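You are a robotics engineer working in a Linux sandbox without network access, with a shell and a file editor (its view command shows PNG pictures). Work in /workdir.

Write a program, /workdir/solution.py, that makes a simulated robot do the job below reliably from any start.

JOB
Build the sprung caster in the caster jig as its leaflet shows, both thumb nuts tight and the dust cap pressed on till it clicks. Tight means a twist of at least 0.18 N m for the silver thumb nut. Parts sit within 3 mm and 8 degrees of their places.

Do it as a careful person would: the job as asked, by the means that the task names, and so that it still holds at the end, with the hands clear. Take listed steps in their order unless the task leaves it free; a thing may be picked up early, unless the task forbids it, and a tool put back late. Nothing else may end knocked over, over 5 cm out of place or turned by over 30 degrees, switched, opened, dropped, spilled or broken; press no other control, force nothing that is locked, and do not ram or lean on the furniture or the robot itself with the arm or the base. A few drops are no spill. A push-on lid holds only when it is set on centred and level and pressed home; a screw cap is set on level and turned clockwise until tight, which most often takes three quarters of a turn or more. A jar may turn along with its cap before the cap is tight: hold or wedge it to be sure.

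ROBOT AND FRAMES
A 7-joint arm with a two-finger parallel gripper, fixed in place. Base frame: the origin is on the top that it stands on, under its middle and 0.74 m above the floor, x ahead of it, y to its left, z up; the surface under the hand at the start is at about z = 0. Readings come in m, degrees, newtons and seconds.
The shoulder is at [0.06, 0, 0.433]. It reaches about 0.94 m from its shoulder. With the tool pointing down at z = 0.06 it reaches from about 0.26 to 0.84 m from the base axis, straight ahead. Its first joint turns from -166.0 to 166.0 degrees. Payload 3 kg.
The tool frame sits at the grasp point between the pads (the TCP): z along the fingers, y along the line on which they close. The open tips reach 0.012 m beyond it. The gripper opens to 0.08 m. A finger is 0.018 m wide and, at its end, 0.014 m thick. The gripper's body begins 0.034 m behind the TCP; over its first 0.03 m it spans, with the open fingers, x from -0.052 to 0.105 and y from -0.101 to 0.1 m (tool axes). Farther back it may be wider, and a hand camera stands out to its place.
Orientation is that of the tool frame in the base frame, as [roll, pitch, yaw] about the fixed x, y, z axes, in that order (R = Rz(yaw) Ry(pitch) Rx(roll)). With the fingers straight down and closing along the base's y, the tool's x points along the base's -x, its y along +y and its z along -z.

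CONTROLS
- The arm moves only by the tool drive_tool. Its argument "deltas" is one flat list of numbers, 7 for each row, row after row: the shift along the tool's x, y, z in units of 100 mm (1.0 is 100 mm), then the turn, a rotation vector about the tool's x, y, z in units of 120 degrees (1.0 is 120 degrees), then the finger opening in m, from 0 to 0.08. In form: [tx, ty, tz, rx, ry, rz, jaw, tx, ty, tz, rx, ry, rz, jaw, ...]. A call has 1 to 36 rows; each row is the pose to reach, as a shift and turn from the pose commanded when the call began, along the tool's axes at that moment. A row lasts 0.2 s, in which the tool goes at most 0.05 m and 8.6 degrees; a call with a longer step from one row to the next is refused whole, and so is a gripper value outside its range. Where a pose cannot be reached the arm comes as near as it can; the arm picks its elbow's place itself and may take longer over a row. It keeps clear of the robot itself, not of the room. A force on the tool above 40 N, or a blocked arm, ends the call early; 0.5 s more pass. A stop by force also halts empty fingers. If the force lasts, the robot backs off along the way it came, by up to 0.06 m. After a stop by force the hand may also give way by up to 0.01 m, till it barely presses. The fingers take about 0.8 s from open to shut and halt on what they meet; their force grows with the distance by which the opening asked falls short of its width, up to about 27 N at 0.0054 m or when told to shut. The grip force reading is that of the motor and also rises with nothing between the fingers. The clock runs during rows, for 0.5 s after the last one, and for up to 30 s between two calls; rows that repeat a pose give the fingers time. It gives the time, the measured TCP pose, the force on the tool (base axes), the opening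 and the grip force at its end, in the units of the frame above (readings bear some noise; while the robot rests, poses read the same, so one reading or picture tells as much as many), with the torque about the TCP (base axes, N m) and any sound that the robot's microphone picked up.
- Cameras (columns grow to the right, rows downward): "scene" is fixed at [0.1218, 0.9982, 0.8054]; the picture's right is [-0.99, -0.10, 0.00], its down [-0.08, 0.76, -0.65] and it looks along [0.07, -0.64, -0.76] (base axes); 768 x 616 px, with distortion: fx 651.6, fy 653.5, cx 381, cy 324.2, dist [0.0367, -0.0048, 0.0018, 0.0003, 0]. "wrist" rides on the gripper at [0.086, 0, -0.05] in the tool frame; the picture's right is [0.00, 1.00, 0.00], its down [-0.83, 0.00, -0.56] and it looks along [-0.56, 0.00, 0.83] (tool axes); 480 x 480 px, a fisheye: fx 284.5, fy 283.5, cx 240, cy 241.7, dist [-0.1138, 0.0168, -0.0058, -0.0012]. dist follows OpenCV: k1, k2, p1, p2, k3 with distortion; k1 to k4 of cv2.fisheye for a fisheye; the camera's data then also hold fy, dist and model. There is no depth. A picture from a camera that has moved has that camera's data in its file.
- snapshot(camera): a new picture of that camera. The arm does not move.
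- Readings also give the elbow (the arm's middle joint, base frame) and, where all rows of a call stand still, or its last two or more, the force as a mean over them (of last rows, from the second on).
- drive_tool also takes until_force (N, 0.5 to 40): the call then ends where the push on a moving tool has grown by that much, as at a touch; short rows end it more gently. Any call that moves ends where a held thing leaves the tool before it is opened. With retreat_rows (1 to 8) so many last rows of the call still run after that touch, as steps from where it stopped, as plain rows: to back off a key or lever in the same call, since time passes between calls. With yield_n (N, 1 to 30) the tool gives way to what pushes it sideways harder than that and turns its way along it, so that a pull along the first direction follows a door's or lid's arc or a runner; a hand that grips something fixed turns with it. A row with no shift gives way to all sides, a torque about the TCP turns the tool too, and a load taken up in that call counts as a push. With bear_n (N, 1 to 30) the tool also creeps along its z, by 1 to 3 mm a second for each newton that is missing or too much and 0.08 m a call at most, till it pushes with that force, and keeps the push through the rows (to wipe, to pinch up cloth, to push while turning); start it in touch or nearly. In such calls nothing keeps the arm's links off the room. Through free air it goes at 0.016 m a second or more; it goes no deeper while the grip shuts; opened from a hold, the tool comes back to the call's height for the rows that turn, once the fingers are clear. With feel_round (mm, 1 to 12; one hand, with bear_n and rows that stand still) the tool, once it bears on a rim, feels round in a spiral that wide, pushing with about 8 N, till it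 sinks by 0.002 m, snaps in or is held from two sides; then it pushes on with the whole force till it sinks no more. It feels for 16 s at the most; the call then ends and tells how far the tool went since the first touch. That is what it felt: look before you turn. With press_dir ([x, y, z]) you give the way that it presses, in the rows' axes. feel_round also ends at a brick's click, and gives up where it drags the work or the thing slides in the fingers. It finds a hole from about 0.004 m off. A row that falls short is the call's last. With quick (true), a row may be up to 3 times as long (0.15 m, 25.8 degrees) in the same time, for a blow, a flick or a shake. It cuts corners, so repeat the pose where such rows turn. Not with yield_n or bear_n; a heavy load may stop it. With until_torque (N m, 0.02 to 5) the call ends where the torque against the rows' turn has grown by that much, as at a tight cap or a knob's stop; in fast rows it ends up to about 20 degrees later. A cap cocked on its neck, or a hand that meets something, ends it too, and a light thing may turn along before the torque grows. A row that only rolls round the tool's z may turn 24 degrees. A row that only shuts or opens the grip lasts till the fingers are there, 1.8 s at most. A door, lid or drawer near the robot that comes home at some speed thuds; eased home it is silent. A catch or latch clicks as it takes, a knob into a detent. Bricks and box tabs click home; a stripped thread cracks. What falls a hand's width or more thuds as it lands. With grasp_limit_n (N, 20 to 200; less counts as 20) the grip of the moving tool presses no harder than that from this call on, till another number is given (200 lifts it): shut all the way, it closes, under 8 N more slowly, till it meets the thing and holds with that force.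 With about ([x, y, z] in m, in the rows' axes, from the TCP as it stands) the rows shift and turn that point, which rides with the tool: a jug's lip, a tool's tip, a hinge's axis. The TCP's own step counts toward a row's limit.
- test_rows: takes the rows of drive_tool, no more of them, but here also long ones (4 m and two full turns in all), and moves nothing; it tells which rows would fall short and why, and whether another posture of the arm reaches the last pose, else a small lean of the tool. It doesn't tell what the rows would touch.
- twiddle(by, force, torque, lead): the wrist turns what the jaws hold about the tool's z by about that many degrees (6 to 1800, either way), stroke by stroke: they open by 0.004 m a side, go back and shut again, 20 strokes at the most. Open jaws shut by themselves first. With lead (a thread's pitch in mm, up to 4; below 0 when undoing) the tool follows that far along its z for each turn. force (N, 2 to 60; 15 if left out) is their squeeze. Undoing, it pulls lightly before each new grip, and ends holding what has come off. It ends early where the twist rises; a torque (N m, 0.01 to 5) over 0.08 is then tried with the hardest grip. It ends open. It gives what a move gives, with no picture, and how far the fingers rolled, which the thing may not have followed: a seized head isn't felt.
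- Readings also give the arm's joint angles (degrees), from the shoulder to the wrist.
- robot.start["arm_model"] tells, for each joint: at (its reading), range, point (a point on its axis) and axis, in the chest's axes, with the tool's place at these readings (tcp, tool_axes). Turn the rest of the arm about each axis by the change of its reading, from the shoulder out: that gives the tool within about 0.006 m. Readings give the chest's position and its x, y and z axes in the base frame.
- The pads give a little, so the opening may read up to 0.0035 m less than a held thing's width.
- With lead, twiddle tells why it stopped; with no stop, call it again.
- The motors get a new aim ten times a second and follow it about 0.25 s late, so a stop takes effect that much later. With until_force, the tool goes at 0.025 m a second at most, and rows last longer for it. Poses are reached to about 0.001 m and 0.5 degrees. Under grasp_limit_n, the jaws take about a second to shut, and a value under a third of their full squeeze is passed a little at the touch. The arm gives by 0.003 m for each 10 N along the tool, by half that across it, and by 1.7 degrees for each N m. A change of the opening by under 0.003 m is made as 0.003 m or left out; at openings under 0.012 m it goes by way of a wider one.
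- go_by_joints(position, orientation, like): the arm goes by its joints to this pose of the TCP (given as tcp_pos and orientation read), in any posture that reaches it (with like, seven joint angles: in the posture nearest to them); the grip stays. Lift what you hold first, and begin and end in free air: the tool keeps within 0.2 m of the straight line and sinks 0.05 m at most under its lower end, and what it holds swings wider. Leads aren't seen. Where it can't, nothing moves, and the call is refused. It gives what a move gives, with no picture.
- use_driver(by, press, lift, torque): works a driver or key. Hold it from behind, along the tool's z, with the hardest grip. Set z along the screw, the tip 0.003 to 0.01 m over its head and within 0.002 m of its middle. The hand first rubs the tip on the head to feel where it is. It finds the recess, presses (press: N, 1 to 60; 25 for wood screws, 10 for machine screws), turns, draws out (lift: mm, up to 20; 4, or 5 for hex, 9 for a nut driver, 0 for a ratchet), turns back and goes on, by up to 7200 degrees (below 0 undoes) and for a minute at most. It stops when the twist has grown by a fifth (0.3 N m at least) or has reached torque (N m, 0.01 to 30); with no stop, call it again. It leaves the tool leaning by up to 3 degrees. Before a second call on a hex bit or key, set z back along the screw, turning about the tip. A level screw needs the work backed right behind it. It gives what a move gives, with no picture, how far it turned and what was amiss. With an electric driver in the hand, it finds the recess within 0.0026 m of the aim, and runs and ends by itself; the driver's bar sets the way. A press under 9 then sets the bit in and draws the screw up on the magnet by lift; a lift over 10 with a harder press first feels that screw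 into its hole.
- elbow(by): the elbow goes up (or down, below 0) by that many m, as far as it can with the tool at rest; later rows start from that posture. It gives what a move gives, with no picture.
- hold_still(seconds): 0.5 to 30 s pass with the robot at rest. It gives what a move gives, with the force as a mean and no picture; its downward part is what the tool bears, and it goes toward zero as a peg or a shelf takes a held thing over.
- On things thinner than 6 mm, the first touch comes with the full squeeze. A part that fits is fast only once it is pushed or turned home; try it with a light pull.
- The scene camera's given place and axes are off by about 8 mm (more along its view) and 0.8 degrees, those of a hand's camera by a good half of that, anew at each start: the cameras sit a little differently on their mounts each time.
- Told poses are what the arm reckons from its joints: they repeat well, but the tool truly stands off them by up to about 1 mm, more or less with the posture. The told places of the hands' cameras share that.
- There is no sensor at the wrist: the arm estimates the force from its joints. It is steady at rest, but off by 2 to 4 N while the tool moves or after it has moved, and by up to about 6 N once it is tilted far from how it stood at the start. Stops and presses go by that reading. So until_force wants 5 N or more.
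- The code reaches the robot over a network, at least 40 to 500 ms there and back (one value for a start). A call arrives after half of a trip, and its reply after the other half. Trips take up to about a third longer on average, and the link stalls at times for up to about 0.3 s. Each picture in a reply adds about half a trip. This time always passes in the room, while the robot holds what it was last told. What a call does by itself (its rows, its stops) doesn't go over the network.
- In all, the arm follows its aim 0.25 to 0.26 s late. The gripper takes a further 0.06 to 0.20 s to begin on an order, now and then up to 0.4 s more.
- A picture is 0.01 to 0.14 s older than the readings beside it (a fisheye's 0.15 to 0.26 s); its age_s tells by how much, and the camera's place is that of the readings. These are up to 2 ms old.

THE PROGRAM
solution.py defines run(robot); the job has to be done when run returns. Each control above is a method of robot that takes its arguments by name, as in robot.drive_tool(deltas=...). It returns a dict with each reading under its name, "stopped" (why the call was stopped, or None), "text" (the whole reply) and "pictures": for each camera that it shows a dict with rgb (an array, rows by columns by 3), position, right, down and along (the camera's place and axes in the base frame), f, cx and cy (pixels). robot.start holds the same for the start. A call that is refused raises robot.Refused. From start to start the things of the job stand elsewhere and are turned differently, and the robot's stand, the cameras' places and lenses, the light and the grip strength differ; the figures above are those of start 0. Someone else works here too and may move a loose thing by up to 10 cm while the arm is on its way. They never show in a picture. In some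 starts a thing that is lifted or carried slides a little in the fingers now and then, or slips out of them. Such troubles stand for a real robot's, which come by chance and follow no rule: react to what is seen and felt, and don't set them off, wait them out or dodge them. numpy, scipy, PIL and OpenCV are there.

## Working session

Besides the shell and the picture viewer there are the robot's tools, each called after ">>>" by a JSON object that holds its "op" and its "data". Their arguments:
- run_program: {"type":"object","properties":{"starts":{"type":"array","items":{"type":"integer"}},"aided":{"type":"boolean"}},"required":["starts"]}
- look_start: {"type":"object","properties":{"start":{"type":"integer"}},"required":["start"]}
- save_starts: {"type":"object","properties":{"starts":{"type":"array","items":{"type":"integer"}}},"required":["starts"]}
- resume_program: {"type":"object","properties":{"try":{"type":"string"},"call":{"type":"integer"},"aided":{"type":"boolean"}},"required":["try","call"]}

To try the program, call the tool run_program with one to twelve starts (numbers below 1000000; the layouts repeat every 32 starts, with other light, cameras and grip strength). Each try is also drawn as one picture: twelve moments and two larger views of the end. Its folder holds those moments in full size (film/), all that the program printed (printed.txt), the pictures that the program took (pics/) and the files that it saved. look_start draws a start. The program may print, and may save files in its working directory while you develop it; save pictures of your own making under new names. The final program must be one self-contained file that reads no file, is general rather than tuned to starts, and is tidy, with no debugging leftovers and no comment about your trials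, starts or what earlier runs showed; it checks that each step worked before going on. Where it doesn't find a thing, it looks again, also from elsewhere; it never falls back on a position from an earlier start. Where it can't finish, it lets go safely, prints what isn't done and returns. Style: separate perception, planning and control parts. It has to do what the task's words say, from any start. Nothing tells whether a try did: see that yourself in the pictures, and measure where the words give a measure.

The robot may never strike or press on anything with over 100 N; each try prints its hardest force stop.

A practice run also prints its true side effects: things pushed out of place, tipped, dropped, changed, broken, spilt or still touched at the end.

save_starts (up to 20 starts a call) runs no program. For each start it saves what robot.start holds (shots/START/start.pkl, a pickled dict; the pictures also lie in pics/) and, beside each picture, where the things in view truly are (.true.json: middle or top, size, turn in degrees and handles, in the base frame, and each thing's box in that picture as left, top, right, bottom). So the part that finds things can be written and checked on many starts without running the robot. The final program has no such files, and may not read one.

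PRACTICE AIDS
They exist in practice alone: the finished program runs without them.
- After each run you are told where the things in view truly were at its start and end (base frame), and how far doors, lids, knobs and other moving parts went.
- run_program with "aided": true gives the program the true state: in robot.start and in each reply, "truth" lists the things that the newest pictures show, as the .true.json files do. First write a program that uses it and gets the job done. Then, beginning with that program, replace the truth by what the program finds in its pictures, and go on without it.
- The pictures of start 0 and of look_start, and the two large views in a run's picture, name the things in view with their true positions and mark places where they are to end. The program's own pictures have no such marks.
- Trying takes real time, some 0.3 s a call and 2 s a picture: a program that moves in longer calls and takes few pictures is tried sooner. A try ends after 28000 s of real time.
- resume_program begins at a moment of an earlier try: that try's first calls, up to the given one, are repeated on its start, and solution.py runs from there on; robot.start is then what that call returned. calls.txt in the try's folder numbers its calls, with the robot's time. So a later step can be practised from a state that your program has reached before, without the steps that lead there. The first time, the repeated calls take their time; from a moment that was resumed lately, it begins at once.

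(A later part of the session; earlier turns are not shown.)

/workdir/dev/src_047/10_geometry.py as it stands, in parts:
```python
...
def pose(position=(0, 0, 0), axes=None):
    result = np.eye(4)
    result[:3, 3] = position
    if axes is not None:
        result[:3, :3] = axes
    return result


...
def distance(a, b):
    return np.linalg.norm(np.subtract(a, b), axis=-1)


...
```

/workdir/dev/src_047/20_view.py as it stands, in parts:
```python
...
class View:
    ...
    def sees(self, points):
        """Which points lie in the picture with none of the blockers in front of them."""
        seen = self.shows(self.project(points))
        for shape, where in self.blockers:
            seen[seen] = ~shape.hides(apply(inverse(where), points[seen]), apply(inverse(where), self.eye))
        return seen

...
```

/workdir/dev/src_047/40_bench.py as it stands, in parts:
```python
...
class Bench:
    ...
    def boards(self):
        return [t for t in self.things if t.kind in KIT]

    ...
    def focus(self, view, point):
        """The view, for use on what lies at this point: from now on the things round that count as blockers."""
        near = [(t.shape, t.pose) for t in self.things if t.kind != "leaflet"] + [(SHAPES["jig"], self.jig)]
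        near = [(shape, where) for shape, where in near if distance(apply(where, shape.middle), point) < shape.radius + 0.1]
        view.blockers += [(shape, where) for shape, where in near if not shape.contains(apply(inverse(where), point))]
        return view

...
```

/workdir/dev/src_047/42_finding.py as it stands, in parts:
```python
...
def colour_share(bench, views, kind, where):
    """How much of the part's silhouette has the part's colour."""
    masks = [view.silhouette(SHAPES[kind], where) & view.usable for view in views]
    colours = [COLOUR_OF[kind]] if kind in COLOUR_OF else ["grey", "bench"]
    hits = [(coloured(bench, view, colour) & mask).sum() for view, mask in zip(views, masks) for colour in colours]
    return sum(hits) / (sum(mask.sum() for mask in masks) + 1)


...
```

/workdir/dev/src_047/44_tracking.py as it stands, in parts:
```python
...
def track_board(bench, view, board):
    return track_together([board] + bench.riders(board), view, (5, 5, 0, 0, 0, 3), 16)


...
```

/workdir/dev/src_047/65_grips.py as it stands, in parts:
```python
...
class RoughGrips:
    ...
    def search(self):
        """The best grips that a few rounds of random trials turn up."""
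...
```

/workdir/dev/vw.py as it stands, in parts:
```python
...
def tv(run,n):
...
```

```bash
cd /workdir/dev; W=190 ./lg 048_start365 '===== upper spacer' 60; echo; W=190 ./lg 048_start373 '===== lower spacer' 26;  W=190 ./lg 048_start373 '===== upper spacer' 30
```

```text
[319 t451] ===== upper spacer real 774 cpu 56 peak 339MB now 189
[322 t455] track_board wide board v322 True d[0.6 -0.5 0.] r[0. 0. -0.] 
[322 t455] track spacer v322 True d[-0.2 -0.1 -0.] r[0. -0. -0.] s0.73 TRUE[-1. 1.9 0.] 
[322 t455] inspect spacer v322 d[0.4 -0.7 -0.] r[0. -0. -0.1] at [669. 297.1 22.] steady True s0.69 TRUE[-1. 1.9 0.] 
[325 t458] track spacer v322,325 True d[-0.5 0.2 -0.2] r[0.1 -0. 0.1] s0.84 TRUE[-0.5 1.8 0.3] 
[328 t464] _descend lag [-0. 0.2 0.2] aim [0.9 -1. 0.8] F[-2.2 -1.3 -1.8] 
[329 t464] track spacer v322,325,329 True d[-0.1 0.2 -0.3] r[0.1 0. 0.3] s0.78 TRUE[-0.4 1.5 0.5] 
[331 t466] track_in_hand v331 d[-0. -0. 0.] r[0. 0. -0.] s0.71 TRUE[0.5 1.6 0.5] tilt 1 
[331 t466] grasp spacer True style ('across', 0, 8) w13.8 twist 31 lean 0 (15s)
[333 t469] act drive_tool None None z79.9 j7 -27 
[334 t471] DROPPED spacer [668.4 297.2 79.9] None
[334 t471] drive injected slip F[-0.5 -0.3 -0.3] w0.0 {}  
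[337 t475] _check_hold !! the spacer has slipped out of the fingers
[340 t478] track_assembly v340 d[0.7 -0.4 0.] r[0. 0. -0.] T 
[355 t493] sightings spacer  
[410 t576] search spacer (121s)
[426 t599] sightings spacer  
[503 t721] search spacer (180s)
[504 t724] END

[82 t167] ===== lower spacer real 283 cpu 31 peak 304MB now 187
[85 t171] track_board wide board v85 True d[0.1 0.1 0.] r[0. 0. -0.] 
[85 t171] track spacer v85 True d[-0.2 -0. -0.] r[-0. -0.1 0.] s0.82 TRUE[1.2 -0.4 0.] 
[85 t171] inspect spacer v85 d[-0. 0.1 -0.] r[-0. -0.1 0.] at [523.8 259.4 22.] steady True s0.81 TRUE[1.2 -0.4 0.] 
[88 t176] track spacer v85,88 True d[0. -0.2 -0.2] r[-0. -0.1 -0.] s0.90 TRUE[1.1 -0.2 0.2] 
[90 t182] _descend lag [-0.7 -0.5 0.4] aim [0. 0. 0.] F[-0.3 -2.6 0.4] 
[91 t182] track spacer v85,88,91 True d[-0.1 -0. 0.2] r[0. -0.1 0.3] s0.81 TRUE[1.2 -0.2 0.1] 
[93 t184] track_in_hand v93 d[-0.1 0.8 -0.] r[-0. -0. -0.] s0.77 TRUE[1.8 0.2 0.1] 
[93 t184] grasp spacer True style ('across', 0, 8) w13.8 twist 19 lean 0 (19s)
[95 t188] act drive_tool None None z80.1 j7 -21 
[96 t190] DROPPED spacer [523.1 258.6 80.1] None
[96 t190] drive injected slip F[-0.3 -1.4 -0.1] w0.0 {}  
[99 t195] _check_hold !! the spacer has slipped out of the fingers
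[102 t198] track_assembly v102 d[-0.4 0.1 0.] r[0. -0. 0.] T 
[114 t214] sightings spacer  
[143 t266] travel NO WAY to [7.6 -180.6 187.] twist 61 lean 10 
[143 t266] sightings spacer  
[175 t343] search spacer (168s)
[179 t351] track_board wide board v179 True d[0. -0.3 0.] r[0. 0. 0.1] 
[179 t351] track spacer v179 True d[-0.2 -0. 0.] r[0. 0. 0.] s0.84 TRUE[1.6 -0.3 -0.] 
[179 t351] inspect spacer v179 d[-0.2 -0.2 0.] r[0. 0. 0.1] at [575.4 278.3 22.] steady True s0.83 TRUE[1.6 -0.3 -0.] (9s)
[182 t355] track spacer v179,182 True d[-0.1 0.1 -0.] r[0. -0. -0.2] s0.89 TRUE[1.7 -0.3 0.] 
[184 t360] _descend lag [-0.1 0.6 -0.1] aim [0. 0. 0.] F[0.2 -1.6 1.5] 
[185 t360] track spacer v179,182,185 True d[-0. -0.1 0.2] r[0.1 -0. -0.1] s0.80 TRUE[1.7 -0.3 -0.2] 
[187 t363] track_in_hand v187 d[-0.1 0.9 -0.] r[-0. -0. -0.] s0.79 TRUE[1.7 -0.2 -0.2] 
[187 t363] grasp spacer True style ('across', 0, 8) w13.8 twist 21 lean 0 (18s)
[308 t574] ===== upper spacer real 852 cpu 55 peak 314MB now 189
[320 t590] sightings spacer  
[353 t647] travel NO WAY to [7.6 -180.6 187.] twist 61 lean 10 
[356 t654] sightings spacer  
[388 t730] search spacer (165s)
[404 t755] sightings spacer  
[442 t820] travel NO WAY to [-13.5 -193.8 143.8] twist -101 lean 0 
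[442 t820] sightings spacer  
[477 t903] travel NO WAY to [-168.7 -189.3 208.9] twist 0 lean 10 
[477 t903] travel NO WAY to [127.5 265.9 204.2] twist 116 lean 0 
[477 t903] sightings spacer  
[477 t903] search spacer (199s)
[478 t907] END
```

```bash
cd /workdir/dev; W=170 ./lg 048_start358 '===== dust cap' 400 | grep -v "track \|_descend\|track_in_hand\|_look_at_load\|change_posture\|act go" | cut -c1-170 | head -60
```

```text
[578 t941] ===== dust cap real 1504 cpu 86 peak 375MB now 196
[581 t944] track_assembly v581 d[-0. -0.3 0.] r[-0. -0.1 0.1] TT 
[584 t948] track_board narrow board v584 True d[0.1 -0.2 0.] r[0. 0. 0.1] 
[584 t948] inspect cap v584 d[-0. -0.2 -0.] r[-0.1 0.1 -0.6] at [374.5 -256.5 25.6] tilt 90 steady True s0.86 TRUE[0.5 -0.5 0.4] tilt 90 
[592 t963] grasp cap True style ('across', -90, 3) w30.8 twist -98 lean 0 (14s)
[599 t978] drive force@9 F[2. -1. -0.4] w30.8 {'until_force': 6}  
[602 t983] park done (22s)
[605 t986] track_assembly v605 d[-0. -0.3 0.] r[-0. -0. -0.2] TT 
[611 t995] inspect cap v608,611 d[1.7 0.6 -0.8] r[-0.4 -0.9 0.2] at [323.1 208.8 16.] tilt 90 steady True s0.82 TRUE[-0.1 -0.8 0.] tilt 90 (9s)
[620 t1010] grasp cap True style ('across', 90, 3) w30.8 twist 210 lean 0 (15s)
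[624 t1016] act drive_tool None None z87.1 j7 -137 
[625 t1018] DROPPED cap [356.4 138.7 87.] None
[625 t1018] drive injected slip F[0.3 1.4 -2.6] w0.0 {}  
[625 t1018] travel !! the arm stopped on its way: injected slip
[628 t1023] _check_hold !! the cap has slipped out of the fingers
[632 t1033] track_assembly v632 d[0.4 0.4 -0.] r[-0. -0. -0.1] TT 
[643 t1048] travel NO WAY to [228.4 102.9 157.5] twist -60 lean 10 
[646 t1053] sightings cap [(0.93, [304.0, 149.0, 9.0])] 
[652 t1062] inspect cap v649,652 d[0.4 -0.1 -0.] r[-0. -0. -1.4] at [303.9 148.5 9.1] steady True s0.83 TRUE[0.1 -0.5 -0.1] (9s)
[652 t1062] search cap (30s)
[655 t1066] inspect cap v655 d[-0.2 0.1 -0.1] r[0.1 -0. 0.1] at [303.7 148.6 9.] steady True s0.85 TRUE[0.3 -0.6 -0.] 
[663 t1078] grasp cap True style ('across', -30, 6) w31.2 twist 61 lean 31 (13s)
[667 t1084] act drive_tool None None z70.6 j7 -37 
[668 t1086] DROPPED cap [330.6 203. 70.4] None
[668 t1086] drive injected slip F[-1.1 0.4 -1.5] w0.0 {}  
[668 t1086] travel !! the arm stopped on its way: injected slip
[668 t1086] park !! the arm stopped on its way: injected slip
[671 t1091] _check_hold !! the cap has slipped out of the fingers
[675 t1096] track_assembly v675 d[-0.4 -0.3 0.] r[-0. -0. 0.2] TT 
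[690 t1114] sightings cap [(0.92, [313.0, 122.0, 9.0])] 
[696 t1124] inspect cap v693,696 d[-0.2 -0. 0.] r[-0. -0. -1.1] at [312.6 122.5 9.1] tilt 180 steady True s0.8 TRUE[0.4 -0.5 -0.1] tilt 180 (10s)
[696 t1124] search cap (31s)
[699 t1128] inspect cap v699 d[-0. -0.1 -0.] r[-0. -0.1 0.2] at [312.6 122.3 9.1] tilt 180 steady True s0.8 TRUE[0.4 -0.3 -0.1] tilt 180 
[707 t1144] grasp cap True style rough w31.2 twist 23 lean 0 (13s)
[714 t1155] drive stopped in row 10: the force on the tool changed by as much as was ask F[0.1 -0.8 -1.] w31.2 {'until_force': 6}  
[717 t1159] park done (10s)
[717 t1159] _make_way done (32s)
[720 t1162] track_assembly v720 d[-0. -0. 0.] r[-0. -0. 0.] TT 
[726 t1171] inspect cap v723,726 d[-0. 0.2 0.3] r[-0.1 0.3 0.7] at [322.4 207.8 9.1] tilt 180 steady True s0.81 TRUE[-0.4 -0.8 -0.1] tilt 180 
[734 t1189] grasp cap True style rough w31.5 twist 27 lean 0 (13s)
[741 t1200] drive stopped in row 10: the force on the tool changed by as much as was ask F[2.2 0.5 0.1] w31.5 {'until_force': 6}  
[744 t1204] park done (10s)
[744 t1204] _make_way done (31s)
[747 t1207] track_assembly v747 d[0.2 -0.2 0.] r[-0. -0. -0.2] TT 
[753 t1215] inspect cap v750,753 d[0.4 -0.8 0.7] r[-0.2 0.1 1.2] at [321.6 206.7 9.1] tilt 180 steady True s0.73 TRUE[-0.6 -0.7 -0.1] tilt 180 
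[762 t1236] grasp cap True style rough w31.5 twist 26 lean 0 (14s)
[769 t1247] drive stopped in row 10: the force on the tool changed by as much as was ask F[1.5 1.8 -2.8] w31.5 {'until_force': 6}  
[772 t1251] park done (9s)
[772 t1251] _make_way done (31s)
[775 t1254] track_assembly v775 d[-0.1 -0.1 0.] r[-0. -0. 0.] TT 
[781 t1263] inspect cap v778,781 d[-0.3 -1.1 0.4] r[0.1 0.1 -89.7] at [321.8 207. 9.1] tilt 180 steady True s0.7 TRUE[0.2 -1. -0.1] tilt 180 (8s)
[789 t1282] grasp cap True style rough w31.0 twist 25 lean 0 (14s)
[796 t1292] drive force@9 F[1.7 0.8 -2.7] w31.0 {'until_force': 6}  
[799 t1296] park done (10s)
[799 t1296] _make_way done (33s)
[802 t1299] track_assembly v802 d[0.3 0. 0.] r[-0. -0. -0.] TT 
[808 t1308] inspect cap v805,808 d[0.2 -0.1 -0.2] r[-0.2 0.1 -66.3] at [321.3 207.1 9.1] tilt 180 steady True s0.74 TRUE[0.7 -0.1 -0.1] tilt 180 
[817 t1329] grasp cap True style rough w31.0 twist 26 lean 0 (22s)
[824 t1339] drive stopped in row 10: the force on the tool changed by as much as was ask F[1.2 -0.9 -2.1] w31.0 {'until_force': 6}  
[827 t1344] park done (17s)
```

```bash
cd /workdir/dev; W=200 ./lg 048_start379 '===== bumper' 400 | grep -v "track \|_descend\|track_in_hand\|act go" | cut -c1-200 | head -48; grep -n "hardest\|40\.[0-9] N\|above 40" ../runs/048_start363/log.txt | cut -c1-250
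```

```text
[277 t383] ===== bumper real 727 cpu 50 peak 310MB now 179
[283 t390] inspect bumper v280,283 d[-0.4 -0.3 0.] r[0. -0. 63.3] at [155.4 462. 19.5] steady True s0.79 TRUE[0.6 1. 0.5] (10s)
[291 t400] grasp bumper True style ('across', 0, 2) w21.1 twist 29 lean 0 (14s)
[295 t406] act drive_tool None None z122.2 j7 46 
[296 t408] DROPPED bumper [265. 354.7 122.2] None
[296 t408] drive injected slip F[-0.9 1.3 0.7] w0.0 {}  (9s)
[296 t408] travel !! the arm stopped on its way: injected slip
[299 t412] _check_hold !! the bumper has slipped out of the fingers
[300 t412] track_assembly v300 d[-0.4 0.1 0.] r[0. -0.1 0.3] T 
[300 t412] gap_in_seat bumper v300 gap 1.0 d[0.1 -0.2 1.] r[0. 0. -0.1] s0.08 TRUE[-349. 139.4 -43.] tilt 90 
[303 t416] gap_in_seat bumper v300,303 gap 0.2 d[0.4 -0.2 0.2] r[-0. 0. -0.1] s0.17 TRUE[-349.2 139.3 -42.3] tilt 90 
[306 t420] gap_in_seat bumper v300,303,306 gap -0.2 d[0.4 -0.3 -0.2] r[-0. 0.1 -0.1] s0.21 TRUE[-349.3 139.4 -41.8] tilt 90 
[324 t436] sightings bumper  
[379 t513] sightings bumper [(0.89, [-83.0, 494.0, 11.0])] 
[385 t523] inspect bumper v382,385 d[-0.4 -0.5 0.] r[9.8 -3.2 -179.4] at [-83.4 493.8 10.9] tilt 90 steady True s0.81 TRUE[0.4 1.2 0.1] tilt 90 (10s)
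[385 t523] search bumper (127s)
[388 t527] track_assembly v388 d[0.4 0.1 0.] r[0. 0.1 -0.2] T 
[391 t531] inspect bumper v391 d[0.1 0.1 0.] r[-0. 0. -0.] at [-83.3 493.9 10.9] tilt 90 steady True s0.83 TRUE[0.3 1.1 0.1] tilt 90 
[400 t541] grasp bumper True style ('across', -50, 9) w21.1 twist -33 lean 40 (16s)
[403 t544] test_rows [93. 52. 7. 97. 12. 68. 19.] 19 row 15, 16, 17, 18, 19 (row 15: the arm would meet the robot's body; short by 0.022 m and 8.0 degrees; another posture of the arm reaches the last 
[405 t544] test_rows [93. 52. 7. 97. 12. 68. 19.] 20 row 15, 16, 17, 18, 19, 20 (row 15: the arm would meet the robot's body; short by 0.009 m and 3.0 degrees; another posture of the arm reaches the l
[405 t544] travel NO WAY to [259.1 357.5 125.7] twist -76 lean 50 
[406 t544] test_rows [93. 52. 7. 97. 12. 68. 19.] 21 row 17, 18, 19, 20 (row 17: the arm would meet the robot's body; short by 0.01 m and 4.0 degrees; another posture of the arm reaches the last pose)
[408 t544] test_rows [93. 52. 7. 97. 12. 68. 19.] 21 row 17, 18, 19, 20 (row 17: the arm would meet the robot's body; short by 0.009 m and 3.0 degrees; another posture of the arm reaches the last pose
[408 t544] travel NO WAY to [259.7 359.2 125.7] twist -91 lean 50 
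[411 t550] _look_at_load v411 d[-0. -0.1 0.1] r[0. -0.1 -0.] s0.64 
[413 t555] drive stopped in row 10: the force on the tool changed by as much as was ask F[1.1 1.7 0.7] w21.1 {'until_force': 6}  
[416 t558] park done (17s)
[419 t561] track_assembly v419 d[-0.4 0.3 -0.] r[0. 0. 0.] T 
[426 t569] inspect bumper v423,426 d[3.2 4.1 -0.8] r[-11.1 0.2 64.4] at [86. 397.7 19.5] steady True s0.81 TRUE[-0. 0.3 0.5] (12s)
[434 t579] grasp bumper True style ('across', 0, 2) w21.5 twist 21 lean 0 (14s)
[435 t581] act drive_tool None None z49.1 j7 -64 
[436 t582] DROPPED bumper [86.3 397.5 50.] None
[436 t582] drive injected slip F[-0.4 0. -0.2] w0.0 {}  
[440 t588] _check_hold !! the bumper has slipped out of the fingers
[443 t590] track_assembly v443 d[0.6 -0.6 -0.] r[-0. 0.1 -0.1] T 
[456 t602] sightings bumper [(0.9, [77.0, 416.0, 11.0])] 
[462 t609] inspect bumper v459,462 d[0.4 -0.2 0.] r[2.1 1. 179.9] at [77.8 415.5 10.9] tilt 90 steady True s0.72 TRUE[0.2 1.5 0.1] tilt 90 (11s)
[462 t609] search bumper (33s)
[465 t612] inspect bumper v465 d[-0.2 -0. -0.] r[0. 0. -0.1] at [77.6 415.5 10.9] tilt 90 steady True s0.86 TRUE[0.4 1.5 0.1] tilt 90 
[473 t620] grasp bumper True style ('across', -50, 9) w21.1 twist 27 lean 40 (13s)
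[476 t623] test_rows [97. 42. -3. 118. -14. 58. -11.] 25 row 22, 23, 24 (row 22: the arm would meet the robot's body; short by 0.012 m and 11.0 degrees; another posture of the arm reaches the last pos
[478 t623] travel NO WAY to [260.5 358. 125.3] twist -91 lean 50 
[481 t630] _look_at_load v481 d[0.7 -1.7 -0.1] r[0.1 -0.6 -0.1] s0.78 
[481 t630] track_assembly v481 d[-1.1 -0.1 -0.1] r[-0.1 -0.1 0.7] T 
[485 t639] push bumper True gap 8.3 short 9 twist -76 F[-0.6 1.8 0.9] (18s)
[489 t643] track_assembly v489 d[0.1 0.1 -0.2] r[-0.1 -0.1 -0.2] T 
[489 t643] gap_in_seat bumper v489 gap 0.3 d[-0. -0.3 0.3] r[-0.1 0. -0.3] s0.74 TRUE[1.2 0.5 0.7] 
168:[337 t546] drive stopped in row 29: the force on the tool passed its limit at 40 N (the F[-2.2  2.8  5.2] w5.9 {'until_force': 26}  ['stops so far: 1, the hardest at 40 N'] (12s)
188:[389 t631] drive stopped in row 10: the force on the tool changed by as much as was ask F[ 0.1 -0.8  0.3] w48.4 {'until_force': 8.0}  ['stops so far: 1, the hardest at 40 N'] (9s)
208:[428 t686] drive stopped in row 9: the force on the tool changed by as much as was aske F[-1.  -1.2  1.3] w24.6 {'until_force': 8.0}  ['stops so far: 1, the hardest at 40 N'] (16s)
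221:[448 t707] drive injected slip F[-0.7 -0.1 -2.2] w0.0 {}  ['stops so far: 1, the hardest at 40 N'] 
238:[493 t761] drive stopped in row 9: the force on the tool changed by as much as was aske F[0.8 0.7 1. ] w24.6 {'until_force': 8.0}  ['stops so far: 1, the hardest at 40 N'] (14s)
253:[520 t795] drive stopped in row 18: the force on the tool changed by as much as was ask F[-0.1 -1.7 -0.4] w31.2 {'until_force': 14}  ['stops so far: 1, the hardest at 40 N'] (28s)
269:[550 t830] drive stopped in row 10: the force on the tool changed by as much as was ask F[ 0.6 -1.  -0.3] w30.4 {'until_force': 14} snap ['stops so far: 1, the hardest at 40 N'] (22s)
```

```bash
cd /workdir/dev; W=260 ./lg 048_start379 '===== plain leg' 8 | cut -c1-260;  grep -c "test_rows" ../runs/048_start379/log.txt; tail -4 ../runs/048_start379/log.txt | cut -c1-300; sed -n 160,176p ../runs/048_start363/log.txt | cut -c1-200; cat ../src/50_kinematics.py ../src/55_clearance.py ../src/60_routes.py
```

```text
[489 t643] ===== plain leg real 1097 cpu 74 peak 358MB now 190
[490 t643] test_rows [123. 61. -36. 116. 153. -33. -42.] 30 row 4, 5, 6, 7, 8, 9, 10, 11, 12, 13, 14, 15, 16, 17, 18, 19, 20, 21, 22, 23 (row 4: joint 5, 6 at its end (1 is at the shoulder); short by 0.043 m and 
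[494 t646] act elbow None None z165.0 j7 -54 
[495 t646] test_rows [129. 59. -45. 119. 163. -32. -54.] 30 row 1, 2, 3, 4, 5, 6, 7, 8, 9, 10, 11, 12, 13, 14, 15, 16, 17, 18, 19, 20, 21, 22, 23, 24, 25, 26, 27 (row 1: joint 5, 6 at its end (1 is at the shoulde
[496 t646] travel NO WAY to [203.9 148. 117.8] twist 29 lean 15 
[498 t648] act elbow None None z165.0 j7 -54 
[499 t648] test_rows [129. 59. -45. 119. 163. -32. -54.] 30 row 1, 2, 3, 4, 5, 6, 7, 8, 9, 10, 11, 19, 20, 21, 22, 23, 24, 25, 26, 27, 28, 29, 30 (row 1: joint 5, 6 at its end (1 is at the shoulder); short by 0.0
[500 t648] test_rows [129. 59. -45. 119. 163. -32. -54.] 30 row 1, 2, 3, 4, 5, 6, 7, 8, 9, 10, 18, 19, 20, 21, 22, 23, 24, 25, 26, 27, 28, 29, 30 (row 1: joint 5, 6 at its end (1 is at the shoulder); short by 0.0
707
[1664 t916] test_rows [129.  59. -45. 119. 163. -32. -54.] 12 row 10, 11, 12 (row 10: joint 5, 6 at its end (1 is at the shoulder); short by 0.017 m and 8.0 degrees; another posture of the arm reaches the last pose
[1664 t916] travel NO WAY to [289.7 408.  159.3] twist -106 lean 0 
[1665 t917] drive fell short F[-1.2  0.4  1.7] w27.0 {}  [] 
[1665 t917] END
[327 t517] gap_in_seat bumper v327 gap 0.7 d[-0.   0.1  0.7] r[-0.  -0.  -0.1] s0.84 TRUE[ 1.5 -0.1 -0. ] tilt 0 
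[327 t517] ===== plain leg real 915 cpu 60 peak 301MB now 180
[330 t521] track_board narrow board v330 True d[-0.7 -0.2  0. ] r[0.  0.  0.1] 
[330 t521] track plain leg v330 True d[ 0.  -0.1 -0.1] r[ 0.1  0.  -0. ] s0.85 TRUE[1.3 0.2 0.2] tilt 0 
[330 t521] inspect plain leg v330 d[-0.6 -0.4 -0.1] r[0.1 0.  0. ] at [242.7  76.8  20.8] tilt 0 steady True s0.85 TRUE[1.3 0.2 0.2] tilt 0 
[331 t528] act go_by_joints None None z118.4 j7 6  
[331 t528] change_posture [ 96.  28. -58. 166.  73.  34. -33.] -> [  9.  11.  10. 172.  14.  12.   6.] 
[335 t538] _descend lag [0.3 0.  0.1] aim [0. 0. 0.] F[0.6 0.6 0. ] 
[337 t546] drive stopped in row 29: the force on the tool passed its limit at 40 N (the F[-2.2  2.8  5.2] w5.9 {'until_force': 26}  ['stops so far: 1, the hardest at 40 N'] (12s)
[340 t550] haul narrow board True w12 plan [45.2 66.4  0. ] d[34.9 34.2  0. ] r[ 0.   0.  17.8] (32s)
[343 t553] track_board narrow board v343 False d[0. 0. 0.] r[0. 0. 0.] 
[344 t557] act go_by_joints None None z177.2 j7 66  
[344 t557] change_posture [107.  21. -77. 164.  62.  24.  24.] -> [ 20.   1.  -5. 169.   0.  11.  66.] 
[368 t589] sightings nut [(0.79, [161.0, 294.0, 8.0]), (0.78, [364.0, 488.0, 8.0])] 
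[368 t589] take_stock v347,350,353,356,359,362,365,368 leaflet [627.4 298.2 131.6]; wide board [294.2 614.8  11.5]; narrow board [348.5 129.5  11.5] TRUE[0.5 0.5 0.5] tilt 0; nut [161.4 293.7   7.8] T
[368 t589] _make_way done (90s)
[369 t599] act go_by_joints None None z263.5 j7 -0  


# =============================================================================
# Planning: the arm's kinematics
# =============================================================================

class Kinematics:
    """The arm's chain, from the model that the robot gives at the start. It works on many poses at once."""

    def __init__(self, start):
        model = start["arm_model"]
        chest = pose(start["chest position"], np.array(start["chest axes"], float).T)
        self.at = np.radians(model["at"])
        low, high = np.array(model["range"], float).T
        spare = np.array([5, 5, 5, 2, 5, 3, 10])
        self.low, self.high = np.radians(low + spare), np.radians(high - spare)
        self.low[3] = np.radians(38)
        self.points = apply(chest, model["point"])
        self.axes = unit(np.array(model["axis"]) @ chest[:3, :3].T)
        self.screws = np.zeros((7, 4, 4))
        self.screws[:, :3, :3] = np.cross(np.eye(3), self.axes[:, None])
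        self.screws[:, :3, 3] = np.cross(self.points, self.axes)
        self.tool = measured_pose(start)
        self.shoulder = self.points[1]

    def chain(self, joints):
        """For rows of joint angles: the tool's poses, and each joint's point and axis."""
        link, points, axes = np.tile(np.eye(4), (len(joints), 1, 1)), [], []
        for angle, point, axis, screw in zip((joints - self.at).T[..., None, None], self.points, self.axes, self.screws):
            points.append(link[:, :3, :3] @ point + link[:, :3, 3])
            axes.append(link[:, :3, :3] @ axis)
            link = link @ (np.eye(4) + np.sin(angle) * screw + (1 - np.cos(angle)) * (screw @ screw))
        return link @ self.tool, np.stack(points, 1), np.stack(axes, 1)

    def _step(self, joints, targets, tidy):
        """One step toward the targets. Returns the new joint angles and how far off the old ones were."""
        tools, points, axes = self.chain(joints)
        turning = Rotation.from_matrix(targets[:, :3, :3] @ tools[:, :3, :3].transpose(0, 2, 1)).as_rotvec()
        error = np.hstack([targets[:, :3, 3] - tools[:, :3, 3], 0.3 * turning])
        miss = np.linalg.norm(error, axis=1)
        error = (error * 0.12 / np.maximum(miss, 0.12)[:, None])[..., None]
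        effects = np.concatenate([np.cross(axes, tools[:, None, :3, 3] - points), 0.3 * axes], 2)
        wish, free = -tidy * joints * [0, 0, 0.15, 0, 0.05, 0, 0], np.ones_like(joints)
        for _ in range(2):
            rows = effects * free[..., None]
            jacobian = rows.transpose(0, 2, 1)
            weights = np.linalg.solve(jacobian @ rows + 2e-4 * np.eye(6), error - jacobian @ wish[..., None])
            change = wish * free + (rows @ weights)[..., 0]
            free[((joints <= self.low) & (change < 0)) | ((joints >= self.high) & (change > 0))] = 0
        return np.clip(joints + change, self.low, self.high), miss

    def solve(self, targets):
        """Joint angles for each target in the plain elbow-up posture, with room to spare; NaN where there are none."""
        targets = np.reshape(targets, (-1, 4, 4))
        joints = np.tile(np.radians([0, 30, 0, 125, 0, 25, 0]), (len(targets), 1))
        joints[:, 0], joints[:, 6] = np.radians(self.bearing(targets[:, :3, 3])), -np.radians(self.twist(targets))
        unsolved = np.arange(len(targets))
        for step in range(25):
            if len(unsolved):
                joints[unsolved], miss = self._step(joints[unsolved], targets[unsolved], step < 6)
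                unsolved = unsolved[(miss > 0.001) | (step < 6)]
        joints[unsolved] = np.nan
        return joints

    def bearing(self, positions):
        return heading(np.asarray(positions) - self.shoulder)

    def twist(self, tools):
        """How far the hand is turned about its own z from facing away from the shoulder."""
        x, z = tools[..., :3, 0], tools[..., :3, 2]
        level_x = x + x[..., 2:] * (z - UP) / np.maximum(1 - z[..., 2:], 1e-6)
        return (heading(-level_x) - self.bearing(tools[..., :3, 3]) + 125) % 360 - 125


def measured_pose(reading):
    return pose(reading["tcp_pos"], Rotation.from_euler("xyz", reading["orientation"], degrees=True).as_matrix())


def hand_pose(position, facing, pitch=0.0):
    """Fingers down, the camera looking along the heading; a pitch above 0 lifts the camera's side."""
    return pose(position) @ turn("z", facing) @ turn("y", pitch) @ pose(axes=np.diag([-1.0, 1.0, -1.0]))


# =============================================================================
# Planning: keeping clear of things
# =============================================================================

# Margins are the gaps to be kept beside things and above them.
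BARE, CLOSE, TIGHT = (0.0, 0.0), (0.0005, 0.0005), (0.002, 0.0015)
FAIR, ROOMY, BRISK, WIDE = (0.004, 0.0015), (0.007, 0.0015), (0.009, 0.005), (0.012, 0.015)
HAND_POINTS = np.vstack([block_surface(block, 7 if block[5] > -100 else 20) for block in HAND_BODY]
                        + [apply(CAMERA_HOUSING[1], block_surface(CAMERA_HOUSING[0], 7))])
ARM_BALL = 0.075 * unit([(x, y, z) for x in range(-2, 3) for y in range(-2, 3) for z in (-2, -1, 0)])


@lru_cache(64)
def hand_points(opening):
    """Points all over the hand, in the tool's frame."""
    return np.vstack([HAND_POINTS] + [block_surface(block, 4) for block in finger_blocks(opening)])


class Obstacles:
    """Everything that the arm must keep off. Since all of it is a relief, the hand's way straight up is always free."""

    def __init__(self, bench, without=(), only=None):
        self.bench = bench
        self.solids = bench.solids(without) if only is None else [(t.shape, t.pose, 0.0) for t in only]
        self._reliefs = {}

    def relief(self, margin):
        if margin not in self._reliefs:
            self._reliefs[margin] = Relief(self.bench.jig, self.solids, *margin)
        return self._reliefs[margin]

    def headroom(self, tools, opening, margin, load=None):
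        """How far the hand, and a load given as points in its frame, could sink from each pose and still keep the margin."""
        tools = np.reshape(tools, (-1, 4, 4))
        openings, room = np.broadcast_to(opening, len(tools)), np.zeros(len(tools))
        for opening in np.unique(openings):
            points = hand_points(round(opening, 3))
            points = points if load is None else np.vstack([points, load])
            room[openings == opening] = self.relief(margin).headroom(tools[openings == opening], points)
        return room

    def overhang(self, points):
        """Tell whether anything hangs over a part with these points; the points may also come for several of its poses."""
        lower = Relief(self.bench.jig, self.solids, *ROOMY, ceiling=points[..., 2].max())
        return (self.relief(ROOMY).under(points) > lower.under(points)).any(-1)

    def way_out(self, tool, opening, load):
        """The nearest pose of the tool, just clear of the floor, from which its load can rise without catching on anything."""
        steps = np.vstack([[0, 0]] + [circle(radius, count=16) for radius in (0.01, 0.02, 0.03, 0.045)])
        tools = moved(np.tile(tool, (len(steps), 1, 1)), np.column_stack([steps, np.full(len(steps), 0.005)]))
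        points = load @ tool[:3, :3].T + tools[:, None, :3, 3]
        ground = Relief(self.bench.jig, self.solids, *CLOSE, ceiling=points[..., 2].max())
        overhung = self.overhang(points)
        free = ~overhung & (ground.under(points) < points[..., 2]).all(1) & (self.headroom(tools, opening, TIGHT) > 0)
        return tools[free.argmax()] if overhung[0] and free.any() else None

    def forearm_is_clear(self, kinematics, joints, margin, shifts=0.0):
        """For rows of joint angles, whether the forearm and the strut on its left keep clear, if shifted so."""
        _, points, axes = kinematics.chain(joints)
        spine = points[:, 5:6] + np.array([[0], [0.15], [0.3]]) * (points[:, 3:4] - points[:, 5:6]) + shifts
        skin = np.concatenate([spine, spine + 0.05 * axes[:, 5:6]], 1)[:, :, None] + ARM_BALL
        over_stand = np.linalg.norm(skin[..., :2], axis=-1) < 0.18
        return ((skin[..., 2] > self.relief(margin).under(skin)) | over_stand).all((1, 2))

    def strain(self, kinematics, tools):
        """A cost for the arm's posture at each pose: infinite if it is out of reach or the forearm would touch something."""
        joints = kinematics.solve(tools)
        cost = (joints[:, 2] / np.radians(50)) ** 2 + (joints[:, 4] / np.radians(60)) ** 2
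        return np.where(self.forearm_is_clear(kinematics, np.nan_to_num(joints), WIDE) & np.isfinite(cost), cost, np.inf)


# =============================================================================
# Planning: routes and places to look from
# =============================================================================

ROW_TIME, ROW_TURN = 0.2, 8.0
CAMERA_PLACE, CAMERA_TILT = np.array([0.086, 0.0, -0.05]), 34.2


def line(start, end, speed):
    """The rows of a straight move."""
    turning = np.linalg.norm(rotation_vector(inverse(start) @ end)) / ROW_TURN
    count = int(np.ceil(max(distance(start[:3, 3], end[:3, 3]) / (speed * ROW_TIME), turning, 1) - 1e-6))
    return [between(start, end, (k + 1) / count) for k in range(count)]


def looking_at(point, facing, pitch, slant, range_):
    """The tool's pose from which the camera sees the point that far off, slant degrees from straight down."""
    hand = hand_pose((0, 0, 0), facing, pitch)
    sight = apply(turn("z", facing) @ turn("y", -slant), -UP)
    return pose(np.asarray(point) - range_ * sight - apply(hand, CAMERA_PLACE)) @ hand


def in_sight(bench, tool, points, farthest):
    """Which of the points the hand's camera would show well: from above, not too far off and with nothing in front."""
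    camera = tool @ pose(CAMERA_PLACE) @ turn("y", -CAMERA_TILT)
    sight = apply(inverse(camera), points)
    length = np.linalg.norm(sight, axis=1)
    seen = (sight[:, 2] > 0.72 * length) & (sight[:, 0] > -0.22 * length) & (length < farthest)
    seen &= camera[2, 3] - points[:, 2] > 0.75 * length
    for shape, where in bench.blockers():
        seen[seen] = ~shape.hides(apply(inverse(where), points[seen]), apply(inverse(where), camera[:3, 3]))
    return seen


def roof_corners(heights):
    """Where the lowest profile that bends only downward, and is nowhere under these heights, has its corners."""
    corners = [0]
    while corners[-1] < len(heights) - 1:
        ahead = heights[corners[-1] + 1:] - heights[corners[-1]]
        slopes = ahead / np.arange(1, len(ahead) + 1)
        corners.append(corners[-1] + 1 + np.flatnonzero(slopes > slopes.max() - 1e-9)[-1])
    return corners


@lru_cache(None)
def ways_to_look(range_, slant):
    """Tool poses that look at the origin, and a cost for how far each is from the wished view along x."""
    options = [(looking_at((0, 0, 0), swing, pitch, slant + flatter, range_ + farther),
                abs(swing) / 60 + abs(pitch) / 25 + flatter / 15 + farther / 0.04)
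               for swing in range(-180, 180, 30) for pitch in (0, -15, 15, -30) for flatter in (0, 15, 30)
               for farther in (0, 0.04, 0.09) if -18 < CAMERA_TILT - pitch - slant - flatter < 34]
    return np.array([tool for tool, _ in options]), np.array([cost for _, cost in options])


def cheapest(costs):
    """The indices of the finite costs, the lowest first."""
    order = np.argsort(costs, kind="stable")
    return order[np.isfinite(costs[order])]


class Router:
    """Finds ways for the hand that the arm can follow and that touch nothing."""

    SPEED = 0.2

    def __init__(self, kinematics):
        self.kinematics = kinematics

    def _polar(self, tool):
        """Radius, bearing, height, twist and lean: in these terms a straight line swings round the shoulder."""
        kin = self.kinematics
        bearing, twist = kin.bearing(tool[:3, 3]), kin.twist(tool)
        lean = rotation_vector(inverse(hand_pose((0, 0, 0), bearing + twist)) @ pose(axes=tool[:3, :3]))
        return np.array([distance(tool[:2, 3], kin.shoulder[:2]), bearing, tool[2, 3], twist, *lean])

    def _cartesian(self, polar):
        radius, bearing, height, twist = polar[:, :4].T
        tools = np.tile(hand_pose(self.kinematics.shoulder * [1, 1, 0], 0), (len(polar), 1, 1))
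        facing = Rotation.from_rotvec(np.outer(bearing + twist, UP), degrees=True).as_matrix()
        tools[:, :3, :3] = facing @ tools[:, :3, :3] @ Rotation.from_rotvec(polar[:, 4:], degrees=True).as_matrix()
        return moved(tools, np.column_stack([radius * np.cos(np.radians(bearing)), radius * np.sin(np.radians(bearing)), height]))

    def _steps(self, a, b, length, degrees):
        """Even steps from a to b in polar terms, none of which shifts or turns the hand by more than that."""
        tools = self._cartesian(np.linspace(a, b, 11))
        shifts = distance(tools[1:, :3, 3], tools[:-1, :3, 3])
        turns = Rotation.from_matrix(tools[1:, :3, :3] @ tools[:-1, :3, :3].transpose(0, 2, 1)).magnitude()
        count = int(np.ceil(10 * max(shifts.max() / length, np.degrees(turns.max()) / degrees) - 1e-6))
        return np.linspace(a, b, count + 1)[1:]

    def _over_things(self, obstacles, stops, opening, load, squeeze):
        """The corners of a way through the stops that is raised as far as it must be.

        With squeeze, it may pass things closely near its ends, which lets it leave the foot of a wall.
        """
        legs = [stops[:1]] + [self._steps(a, b, 0.01, 4) for a, b in zip(stops, stops[1:])]
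        way = np.vstack(legs)
        room = obstacles.headroom(self._cartesian(way), opening, WIDE, load)
        if squeeze:
            ends = np.r_[:min(4, len(way)), -min(4, len(way)):0]
            room[ends] = obstacles.headroom(self._cartesian(way[ends]), opening, TIGHT, load) - WIDE[1]
        heights = way[:, 2] + np.ceil(np.maximum(-room, 0) / 0.01) * 0.01
        corners = roof_corners(heights)
        way[:, 2] = np.interp(np.arange(len(way)), corners, heights[corners])
        return way[np.union1d(corners, np.cumsum([len(leg) for leg in legs]) - 1)]

    def _ways(self, obstacles, a, b, opening, load):
        """The corners of the direct way and of those through the middle of the arm's range, the lowest and plainest first."""
        detours = [[], *([[np.clip(p[0], near, far), p[1], max(p[2], low), p[3], *p[4:] * leaning] for p in (a, b)]
                         for near, far, low, leaning in ((0.33, 0.70, 0, 1), (0.36, 0.62, 0.15, 0)))]
        options = []
        for squeeze in (False, True):
            for rank, vias in enumerate(detours):
                corners = self._over_things(obstacles, np.array([a, *vias, b]), opening, load, squeeze)
                options.append((rank + 2 * squeeze + corners[:, 2].max() / 0.05, corners))
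        return [corners for _, corners in sorted(options, key=lambda option: option[0])]

    def _escape(self, obstacles, start, opening, load):
        """Stops that wind out of a tight corner and up toward the middle of the arm's range, found by random trials."""
        random, ways = np.random.default_rng(0), start[None, None]
        for _ in range(10):
            ways_so_far = ways[np.arange(80) % len(ways)]
            steps = random.uniform(-1, 1, (80, 7)) * [0.025, 6, 0.025, 8, 6, 6, 0]
            stops = ways_so_far[:, -1] + steps
            costs = np.abs(stops[:, 0] - 0.45) + np.abs(stops[:, 2] - 0.3) + np.linalg.norm(stops[:, 4:], axis=1) / 1000
            for share, margin in ((0.5, TIGHT), (0, ROOMY)):
                costs[obstacles.headroom(self._cartesian(stops - share * steps), opening, margin, load) < 0] = np.inf
            best = cheapest(costs + obstacles.strain(self.kinematics, self._cartesian(stops)) / 100)[:5]
            if len(best):
                ways = np.concatenate([ways_so_far, stops[:, None]], 1)[best]
        return ways[0]

    def routes(self, obstacles, start, goal, opening, load=None):
        """Clear ways from start to goal as rows, the most direct first."""
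        a, b, found = self._polar(start), self._polar(goal), False
        for cornered in (False, True):
            lead_in = self._escape(obstacles, a, opening, load) if cornered else [a]
            for corners in self._ways(obstacles, lead_in[-1], b, opening, load):
                stops = [*lead_in, *corners, b]
                rows = np.vstack([self._steps(p, q, self.SPEED * ROW_TIME, ROW_TURN) for p, q in zip(stops, stops[1:])] + [b])
                path = self._cartesian(rows)
                if np.isfinite(obstacles.strain(self.kinematics, path[1:] if len(path) > 1 else path)).all():
                    found = True
                    yield list(path)
            if found:
                return

    def rate_views(self, obstacles, tools, costs, opening):
        """The costs of looking from these poses, with the arm's strain added; infinite where the hand has no room."""
        costs = np.where(obstacles.headroom(tools, opening, WIDE) > 0.005, costs, np.inf)
        free = np.isfinite(costs)
        costs[free] += obstacles.strain(self.kinematics, tools[free])
        return costs

    def viewpoints(self, obstacles, point, facing, range_, slant, opening):
        """Tool poses that give a clear sight of the point, those nearest to the wished view first."""
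        tools, costs = ways_to_look(range_, slant)
        tools = pose(point) @ turn("z", facing) @ tools
        surround = point + np.vstack([np.column_stack([circle(0.015, count=6), np.zeros(6)]), [0, 0, 0]])
        sight = (tools[:, :3, :3] @ CAMERA_PLACE + tools[:, :3, 3])[:, None, None] - surround[:, None]
        rays = surround[:, None] + np.linspace(0.15, 0.9, 16)[:, None] * sight
        hidden = (rays[..., 2] < obstacles.relief(BARE).under(rays)).any(2).mean(1)
        return tools[cheapest(self.rate_views(obstacles, tools, costs + 6 * hidden, opening))]

    def lookouts(self, obstacles, start, points, range_, opening):
        """Tool poses from which many of the points show, the most rewarding first, each with those that it shows."""
        kin = self.kinematics
        aims = points[np.unique(np.round(points[:, :2] / (0.25 * range_)), axis=0, return_index=True)[1]]
        stances = ((0, 10, 10), (0, -10, 30), (70, 10, 10), (-70, 10, 10), (110, 0, 25), (-100, 0, 25))
        tools = np.array([looking_at(aim, kin.bearing(aim) + twist, pitch, slant, range_)
                          for aim in aims for twist, pitch, slant in stances])
        effort = 4 + 4 * distance(start[:3, 3], tools[:, :3, 3]) + np.abs(kin.twist(tools) - kin.twist(start)) / 100
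        effort = self.rate_views(obstacles, tools, effort, opening)
        options = [(in_sight(obstacles.bench, tools[k], points, 1.3 * range_), k) for k in cheapest(effort)]
        return [(tools[k], seen) for seen, k in sorted(options, key=lambda option: -option[0].sum() / effort[option[1]])]
```

```bash
cd /workdir/dev; (time python t_drop.py 6 "studded" "lower spacer" "lower bearing" "crush" "wheel" "crown" "bumper" > drop1.txt 2>&1) 2>&1 | grep real & (time python t_drop.py 6 "plain" "axle" "barrel" "dust" > drop2.txt 2>&1) 2>&1 | grep real; wait; cut -c1-200 drop1.txt drop2.txt
```

```text
real	1m40.398s
real	4m3.438s
    15 [0.46 0.12 0.03] (((64.9,5.0,38),282.5),0,0)
studded [0. 0. 1.] 6 of 6
    18 [0.1  0.48 0.03] park((((31.0,9.0,42),16.2),80,8),t20>0) (((64.9,5.0,38),282.5),0,0)
    17 [0.1  0.79 0.01] NONE0
    9 [ 0.5  -0.28  0.01] NONE0
studded [ 0.26 -0.94 -0.21] 4 of 6
    10 [0.37 0.34 0.03] park((((62.2,18.1,45),180),90,0),t30>0) (((64.9,5.0,38),282.5),0,0)
studded [ 0.07  0.97 -0.21] 6 of 6
    11 [0.3  0.56 0.05] (((0.0,0.0,45),105),-50,0)
studded [-0.97 -0.11 -0.21] 6 of 6
    0 [0.11 0.55 0.05] (((0.0,0.0,45),255),50,0)
studded [-0.89  0.41 -0.21] 6 of 6
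    7 [0.66 0.4  0.01] ('across',0,10)
lower spacer [-0.  0.  1.] 6 of 6
    13 [0.49 0.14 0.03] ('across',0,10)
lower spacer [ 0. -0. -1.] 6 of 6
    5 [ 0.41 -0.3   0.  ] park(('across',80,10),t40>0) ('across',0,10)
lower spacer [0.99 0.13 0.  ] 6 of 6
    23 [0.71 0.29 0.01] ('across',0,10)
lower bearing [-0.  0.  1.] 6 of 6
    25 [0.59 0.13 0.03] ('across',0,10)
lower bearing [ 0. -0. -1.] 6 of 6
    27 [0.3  0.46 0.04] ('across',-30,11.5)
lower bearing [0.99 0.13 0.  ] 6 of 6
    11 [0.21 0.42 0.  ] ('across',0,9)
crush [ 0. -0.  1.] 6 of 6
    18 [0.29 0.46 0.03] ('across',0,9)
crush [-0.  0. -1.] 6 of 6
    18 [0.08 0.43 0.  ] park(('across',70,10.5),t30>0) ('across',0,9)
crush [0.99 0.13 0.  ] 6 of 6
    25 [0.37 0.17 0.01] ('across',0,5)
wheel [ 0. -0.  1.] 6 of 6
    13 [ 0.44 -0.03  0.01] ('across',0,5)
wheel [-0. -0. -1.] 6 of 6
    31 [0.36 0.25 0.01] park(('across',-80,7),t40>0) ('across',0,5)
wheel [0.99 0.1  0.06] 6 of 6
    30 [0.05 0.58 0.02] park((((14,0,39),180),90,3),t30>0) (((22,0,28),270),0,5)
    31 [0.44 0.1  0.04] NONE0
crown [ 0.  1. -0.] 5 of 6
    13 [0.34 0.22 0.02] park((((14,0,39),0),60,8),t0>0) (((22,0,28),270),0,5)
    10 [ 0.4  -0.06  0.03] NONE0
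crown [-0. -1. -0.] 5 of 6
    30 [0.06 0.57 0.02] park((((22,0,28),270),10,5),t0>0) (((22,0,28),270),0,5)
crown [0. 0. 1.] 6 of 6
    29 [ 0.73 -0.35  0.03] (((22,0,28),90),0,5)
crown [ 0.  0. -1.] 6 of 6
    0 [0.08 0.43 0.02] park((((22,0,28),270),60,5),t0>0) (((22,0,28),270),0,5)
crown [-1. -0. -0.] 6 of 6
    10 [0.46 0.06 0.05] ('across',0,2)
bumper [ 0. -0.  1.] 6 of 6
    9 [ 0.55 -0.17  0.03] ('across',0,2)
bumper [-0.  0. -1.] 6 of 6
    0 [0.08 0.43 0.01] park(('endways',90,6),t90>90) ('across',-50,9)
bumper [0.99 0.13 0.  ] 6 of 6
    15 [0.49 0.09 0.  ] park((-8,((33,3.168,3),95.5),150,11.5),t80>0) (((33,3.168,3),95.5),0,10.6)
    16 [ 0.64 -0.03  0.  ] park((8,((33,3.168,3),275.5),180,11.5),t180>180) park((((33,3.168,3),275.5),180,10.6),t180>180) park((((33,3.168,3),275.5),180,10.6),t180>180) park((((33,3.168,3),275.5),180
    13 [ 0.38 -0.04  0.  ] NONE0
    19 [0.24 0.23 0.01] NONE0
    1 [ 0.23 -0.22  0.01] NONE0
    4 [0.27 0.28 0.  ] park((8,((33,3.168,3),275.5),180,11.5),t180>180) park((((33,3.168,3),275.5),180,10.6),t180>180) park((((33,3.168,3),275.5),180,10.6),t180>180) park((((33,3.168,3),275.5),180,10.
plain [-0. -0. -1.] 1 of 6
    0 [0.08 0.42 0.  ] park((8,((33,3.168,3),95.5),0,11.5),t0>0) (((33,3.168,3),275.5),0,10.6)
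    23 [ 0.28 -0.02  0.01] NONE0
    17 [0.25 0.16 0.01] NONE0
    20 [0.4  0.08 0.03] NONE0
    3 [0.38 0.01 0.  ] NONE0
plain [0. 0. 1.] 2 of 6
    1 [ 0.17 -0.3   0.04] NONE0
    29 [ 0.64 -0.36  0.04] NONE0
    0 [0.22 0.16 0.03] NONE0
    23 [0.39 0.07 0.05] NONE0
    10 [ 0.39 -0.03  0.04] NONE0
    5 [ 0.7  -0.28  0.03] NONE0
plain [ 0.07  1.   -0.  ] 0 of 6
    10 [0.42 0.02 0.02] NONE0
    31 [0.53 0.08 0.05] NONE0
    17 [0.32 0.23 0.02] NONE0
    16 [0.35 0.1  0.02] NONE0
    21 [ 0.3  -0.    0.02] NONE0
    16 [0.28 0.06 0.03] NONE0
plain [ 0.26 -0.96  0.  ] 0 of 6
    23 [ 0.62 -0.05  0.  ] park((((-3,-0.28800000000000003,3),275.5),40,4),t10>0) (((33,3.168,3),275.5),0,10.6)
    7 [0.34 0.29 0.05] park((((24,2.3040000000000003,3),275.5),140,6),t90>90) park((((33,3.168,3),275.5),140,6),t90>90) park((((33,3.168,3),275.5),140,6),t90>90) park((((33,3.168,3),275.5),140,6),t90>
plain [-0.99 -0.11  0.  ] 5 of 6
    6 [0.65 0.31 0.01] ('across',0,5)
axle [ 0. -0.  1.] 6 of 6
    17 [0.08 0.43 0.01] park((-6,'across',150,11),t110>89) park(('across',70,5),t20>0) ('across',0,5)
axle [ 0. -0. -1.] 6 of 6
    24 [0.32 0.21 0.01] park(('endways',90,5),t90>89) park(('across',70,5),t20>0) ('across',0,5)
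axle [0.99 0.13 0.01] 6 of 6
    25 [0.41 0.12 0.02] ('across',50,6)
barrel [ 0. -0.  1.] 6 of 6
    20 [ 0.44 -0.13  0.02] ('across',50,6)
barrel [-0.  0. -1.] 6 of 6
    11 [0.31 0.24 0.02] ('across',80,3)
barrel [0.99 0.13 0.  ] 6 of 6
    1 [0.32 0.2  0.02] park(('across',-30,6),t80>90) ('across',-90,3)
    29 [ 0.61 -0.24  0.01] NONE0
    26 [ 0.84 -0.36  0.02] NONE0
dust [-0.  0.  1.] 4 of 6
    15 [0.49 0.47 0.01] park(rough,t180>180) park(rough,t180>180) park(rough,t180>180) park(rough,t180>180) park(rough,t180>180) park(rough,t180>180) LOOP
    16 [ 0.65 -0.02  0.01] park(rough,t180>180) park(rough,t180>180) park(rough,t180>180) park(rough,t180>180) park(rough,t180>180) park(rough,t180>180) LOOP
    14 [0.51 0.08 0.01] park(rough,t180>180) park(rough,t180>180) park(rough,t180>180) park(rough,t180>180) park(rough,t180>180) park(rough,t180>180) LOOP
    4 [0.54 0.02 0.01] park(rough,t180>180) park(rough,t180>180) park(rough,t180>180) park(rough,t180>180) park(rough,t180>180) park(rough,t180>180) LOOP
    12 [0.54 0.42 0.01] park(rough,t180>180) park(rough,t180>180) park(rough,t180>180) park(rough,t180>180) park(rough,t180>180) park(rough,t180>180) LOOP
    15 [0.49 0.47 0.01] park(rough,t180>180) park(rough,t180>180) park(rough,t180>180) park(rough,t180>180) park(rough,t180>180) park(rough,t180>180) LOOP
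dust [ 0. -0. -1.] 0 of 6
    15 [0.49 0.47 0.02] park(('endways',90,6),t90>90) ('across',-90,3)
dust [0.99 0.13 0.  ] 6 of 6
```

```bash
cd /workdir/dev; cat > t_peg.py <<'E'
from vw import *
import re
rows=[]
for d in sorted(glob.glob('/workdir/runs/048_*')):
    run=d.split('/')[-1]
    for l in open(d+'/log.txt'):
        m=re.search(r'track_board wide board v(\d+) True',l)
        if not m: continue
        v=tv(run,int(m.group(1))); b=v.bench; B=[t for t in b.boards() if t.kind=='wide board'][0]
        track_board(b,v,B); base=list(v.blockers); allthings=list(b.things)
        for k,(kind,place) in enumerate(KIT['wide board']):
            P=B.pose@place; full=[t for t in allthings if t.kind==kind and distance(t.middle,P[:3,3])<.004]
            if v.meta['point'] is None or distance(v.meta['point'],P[:3,3])>.075 or not v.sees(P[None,:3,3])[0]: continue
            b.things=[t for t in allthings if t not in full]; v.blockers=list(base); b.focus(v,P[:3,3])
            W,s=fit(SHAPES[kind],[v],P,(1,1,.5,.5,.5,1),(2,2),slack=.2)
            rows.append((kind,bool(full),s,colour_share(b,[v],kind,W),distance(W[:3,3],P[:3,3])*1000))
        b.things=allthings
for kind in ('spacer','bearing','tube'):
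    for f in (True,False):
        a=np.array([r[2:] for r in rows if r[:2]==(kind,f)])
        if len(a): print(kind,f,len(a),'support',np.percentile(a[:,0],[0,10,50,90,100]).round(2),'colour',np.percentile(a[:,1],[0,10,50,90,100]).round(2),'d',np.percentile(a[:,2],[50,100]).round(1))
E
python t_peg.py
```

```text
spacer True 39 support [0.73 0.78 0.86 0.91 0.93] colour [0.53 0.7  0.82 0.85 0.87] d [0.2 0.6]
spacer False 27 support [0.23 0.25 0.28 0.44 0.87] colour [0.   0.   0.   0.   0.82] d [0.6 1.3]
bearing False 29 support [0.11 0.12 0.14 0.19 0.24] colour [0.27 0.29 0.32 0.37 0.52] d [0.4 0.7]
tube True 13 support [0.6  0.65 0.73 0.78 0.79] colour [0.65 0.66 0.74 0.76 0.81] d [0.4 0.7]
```

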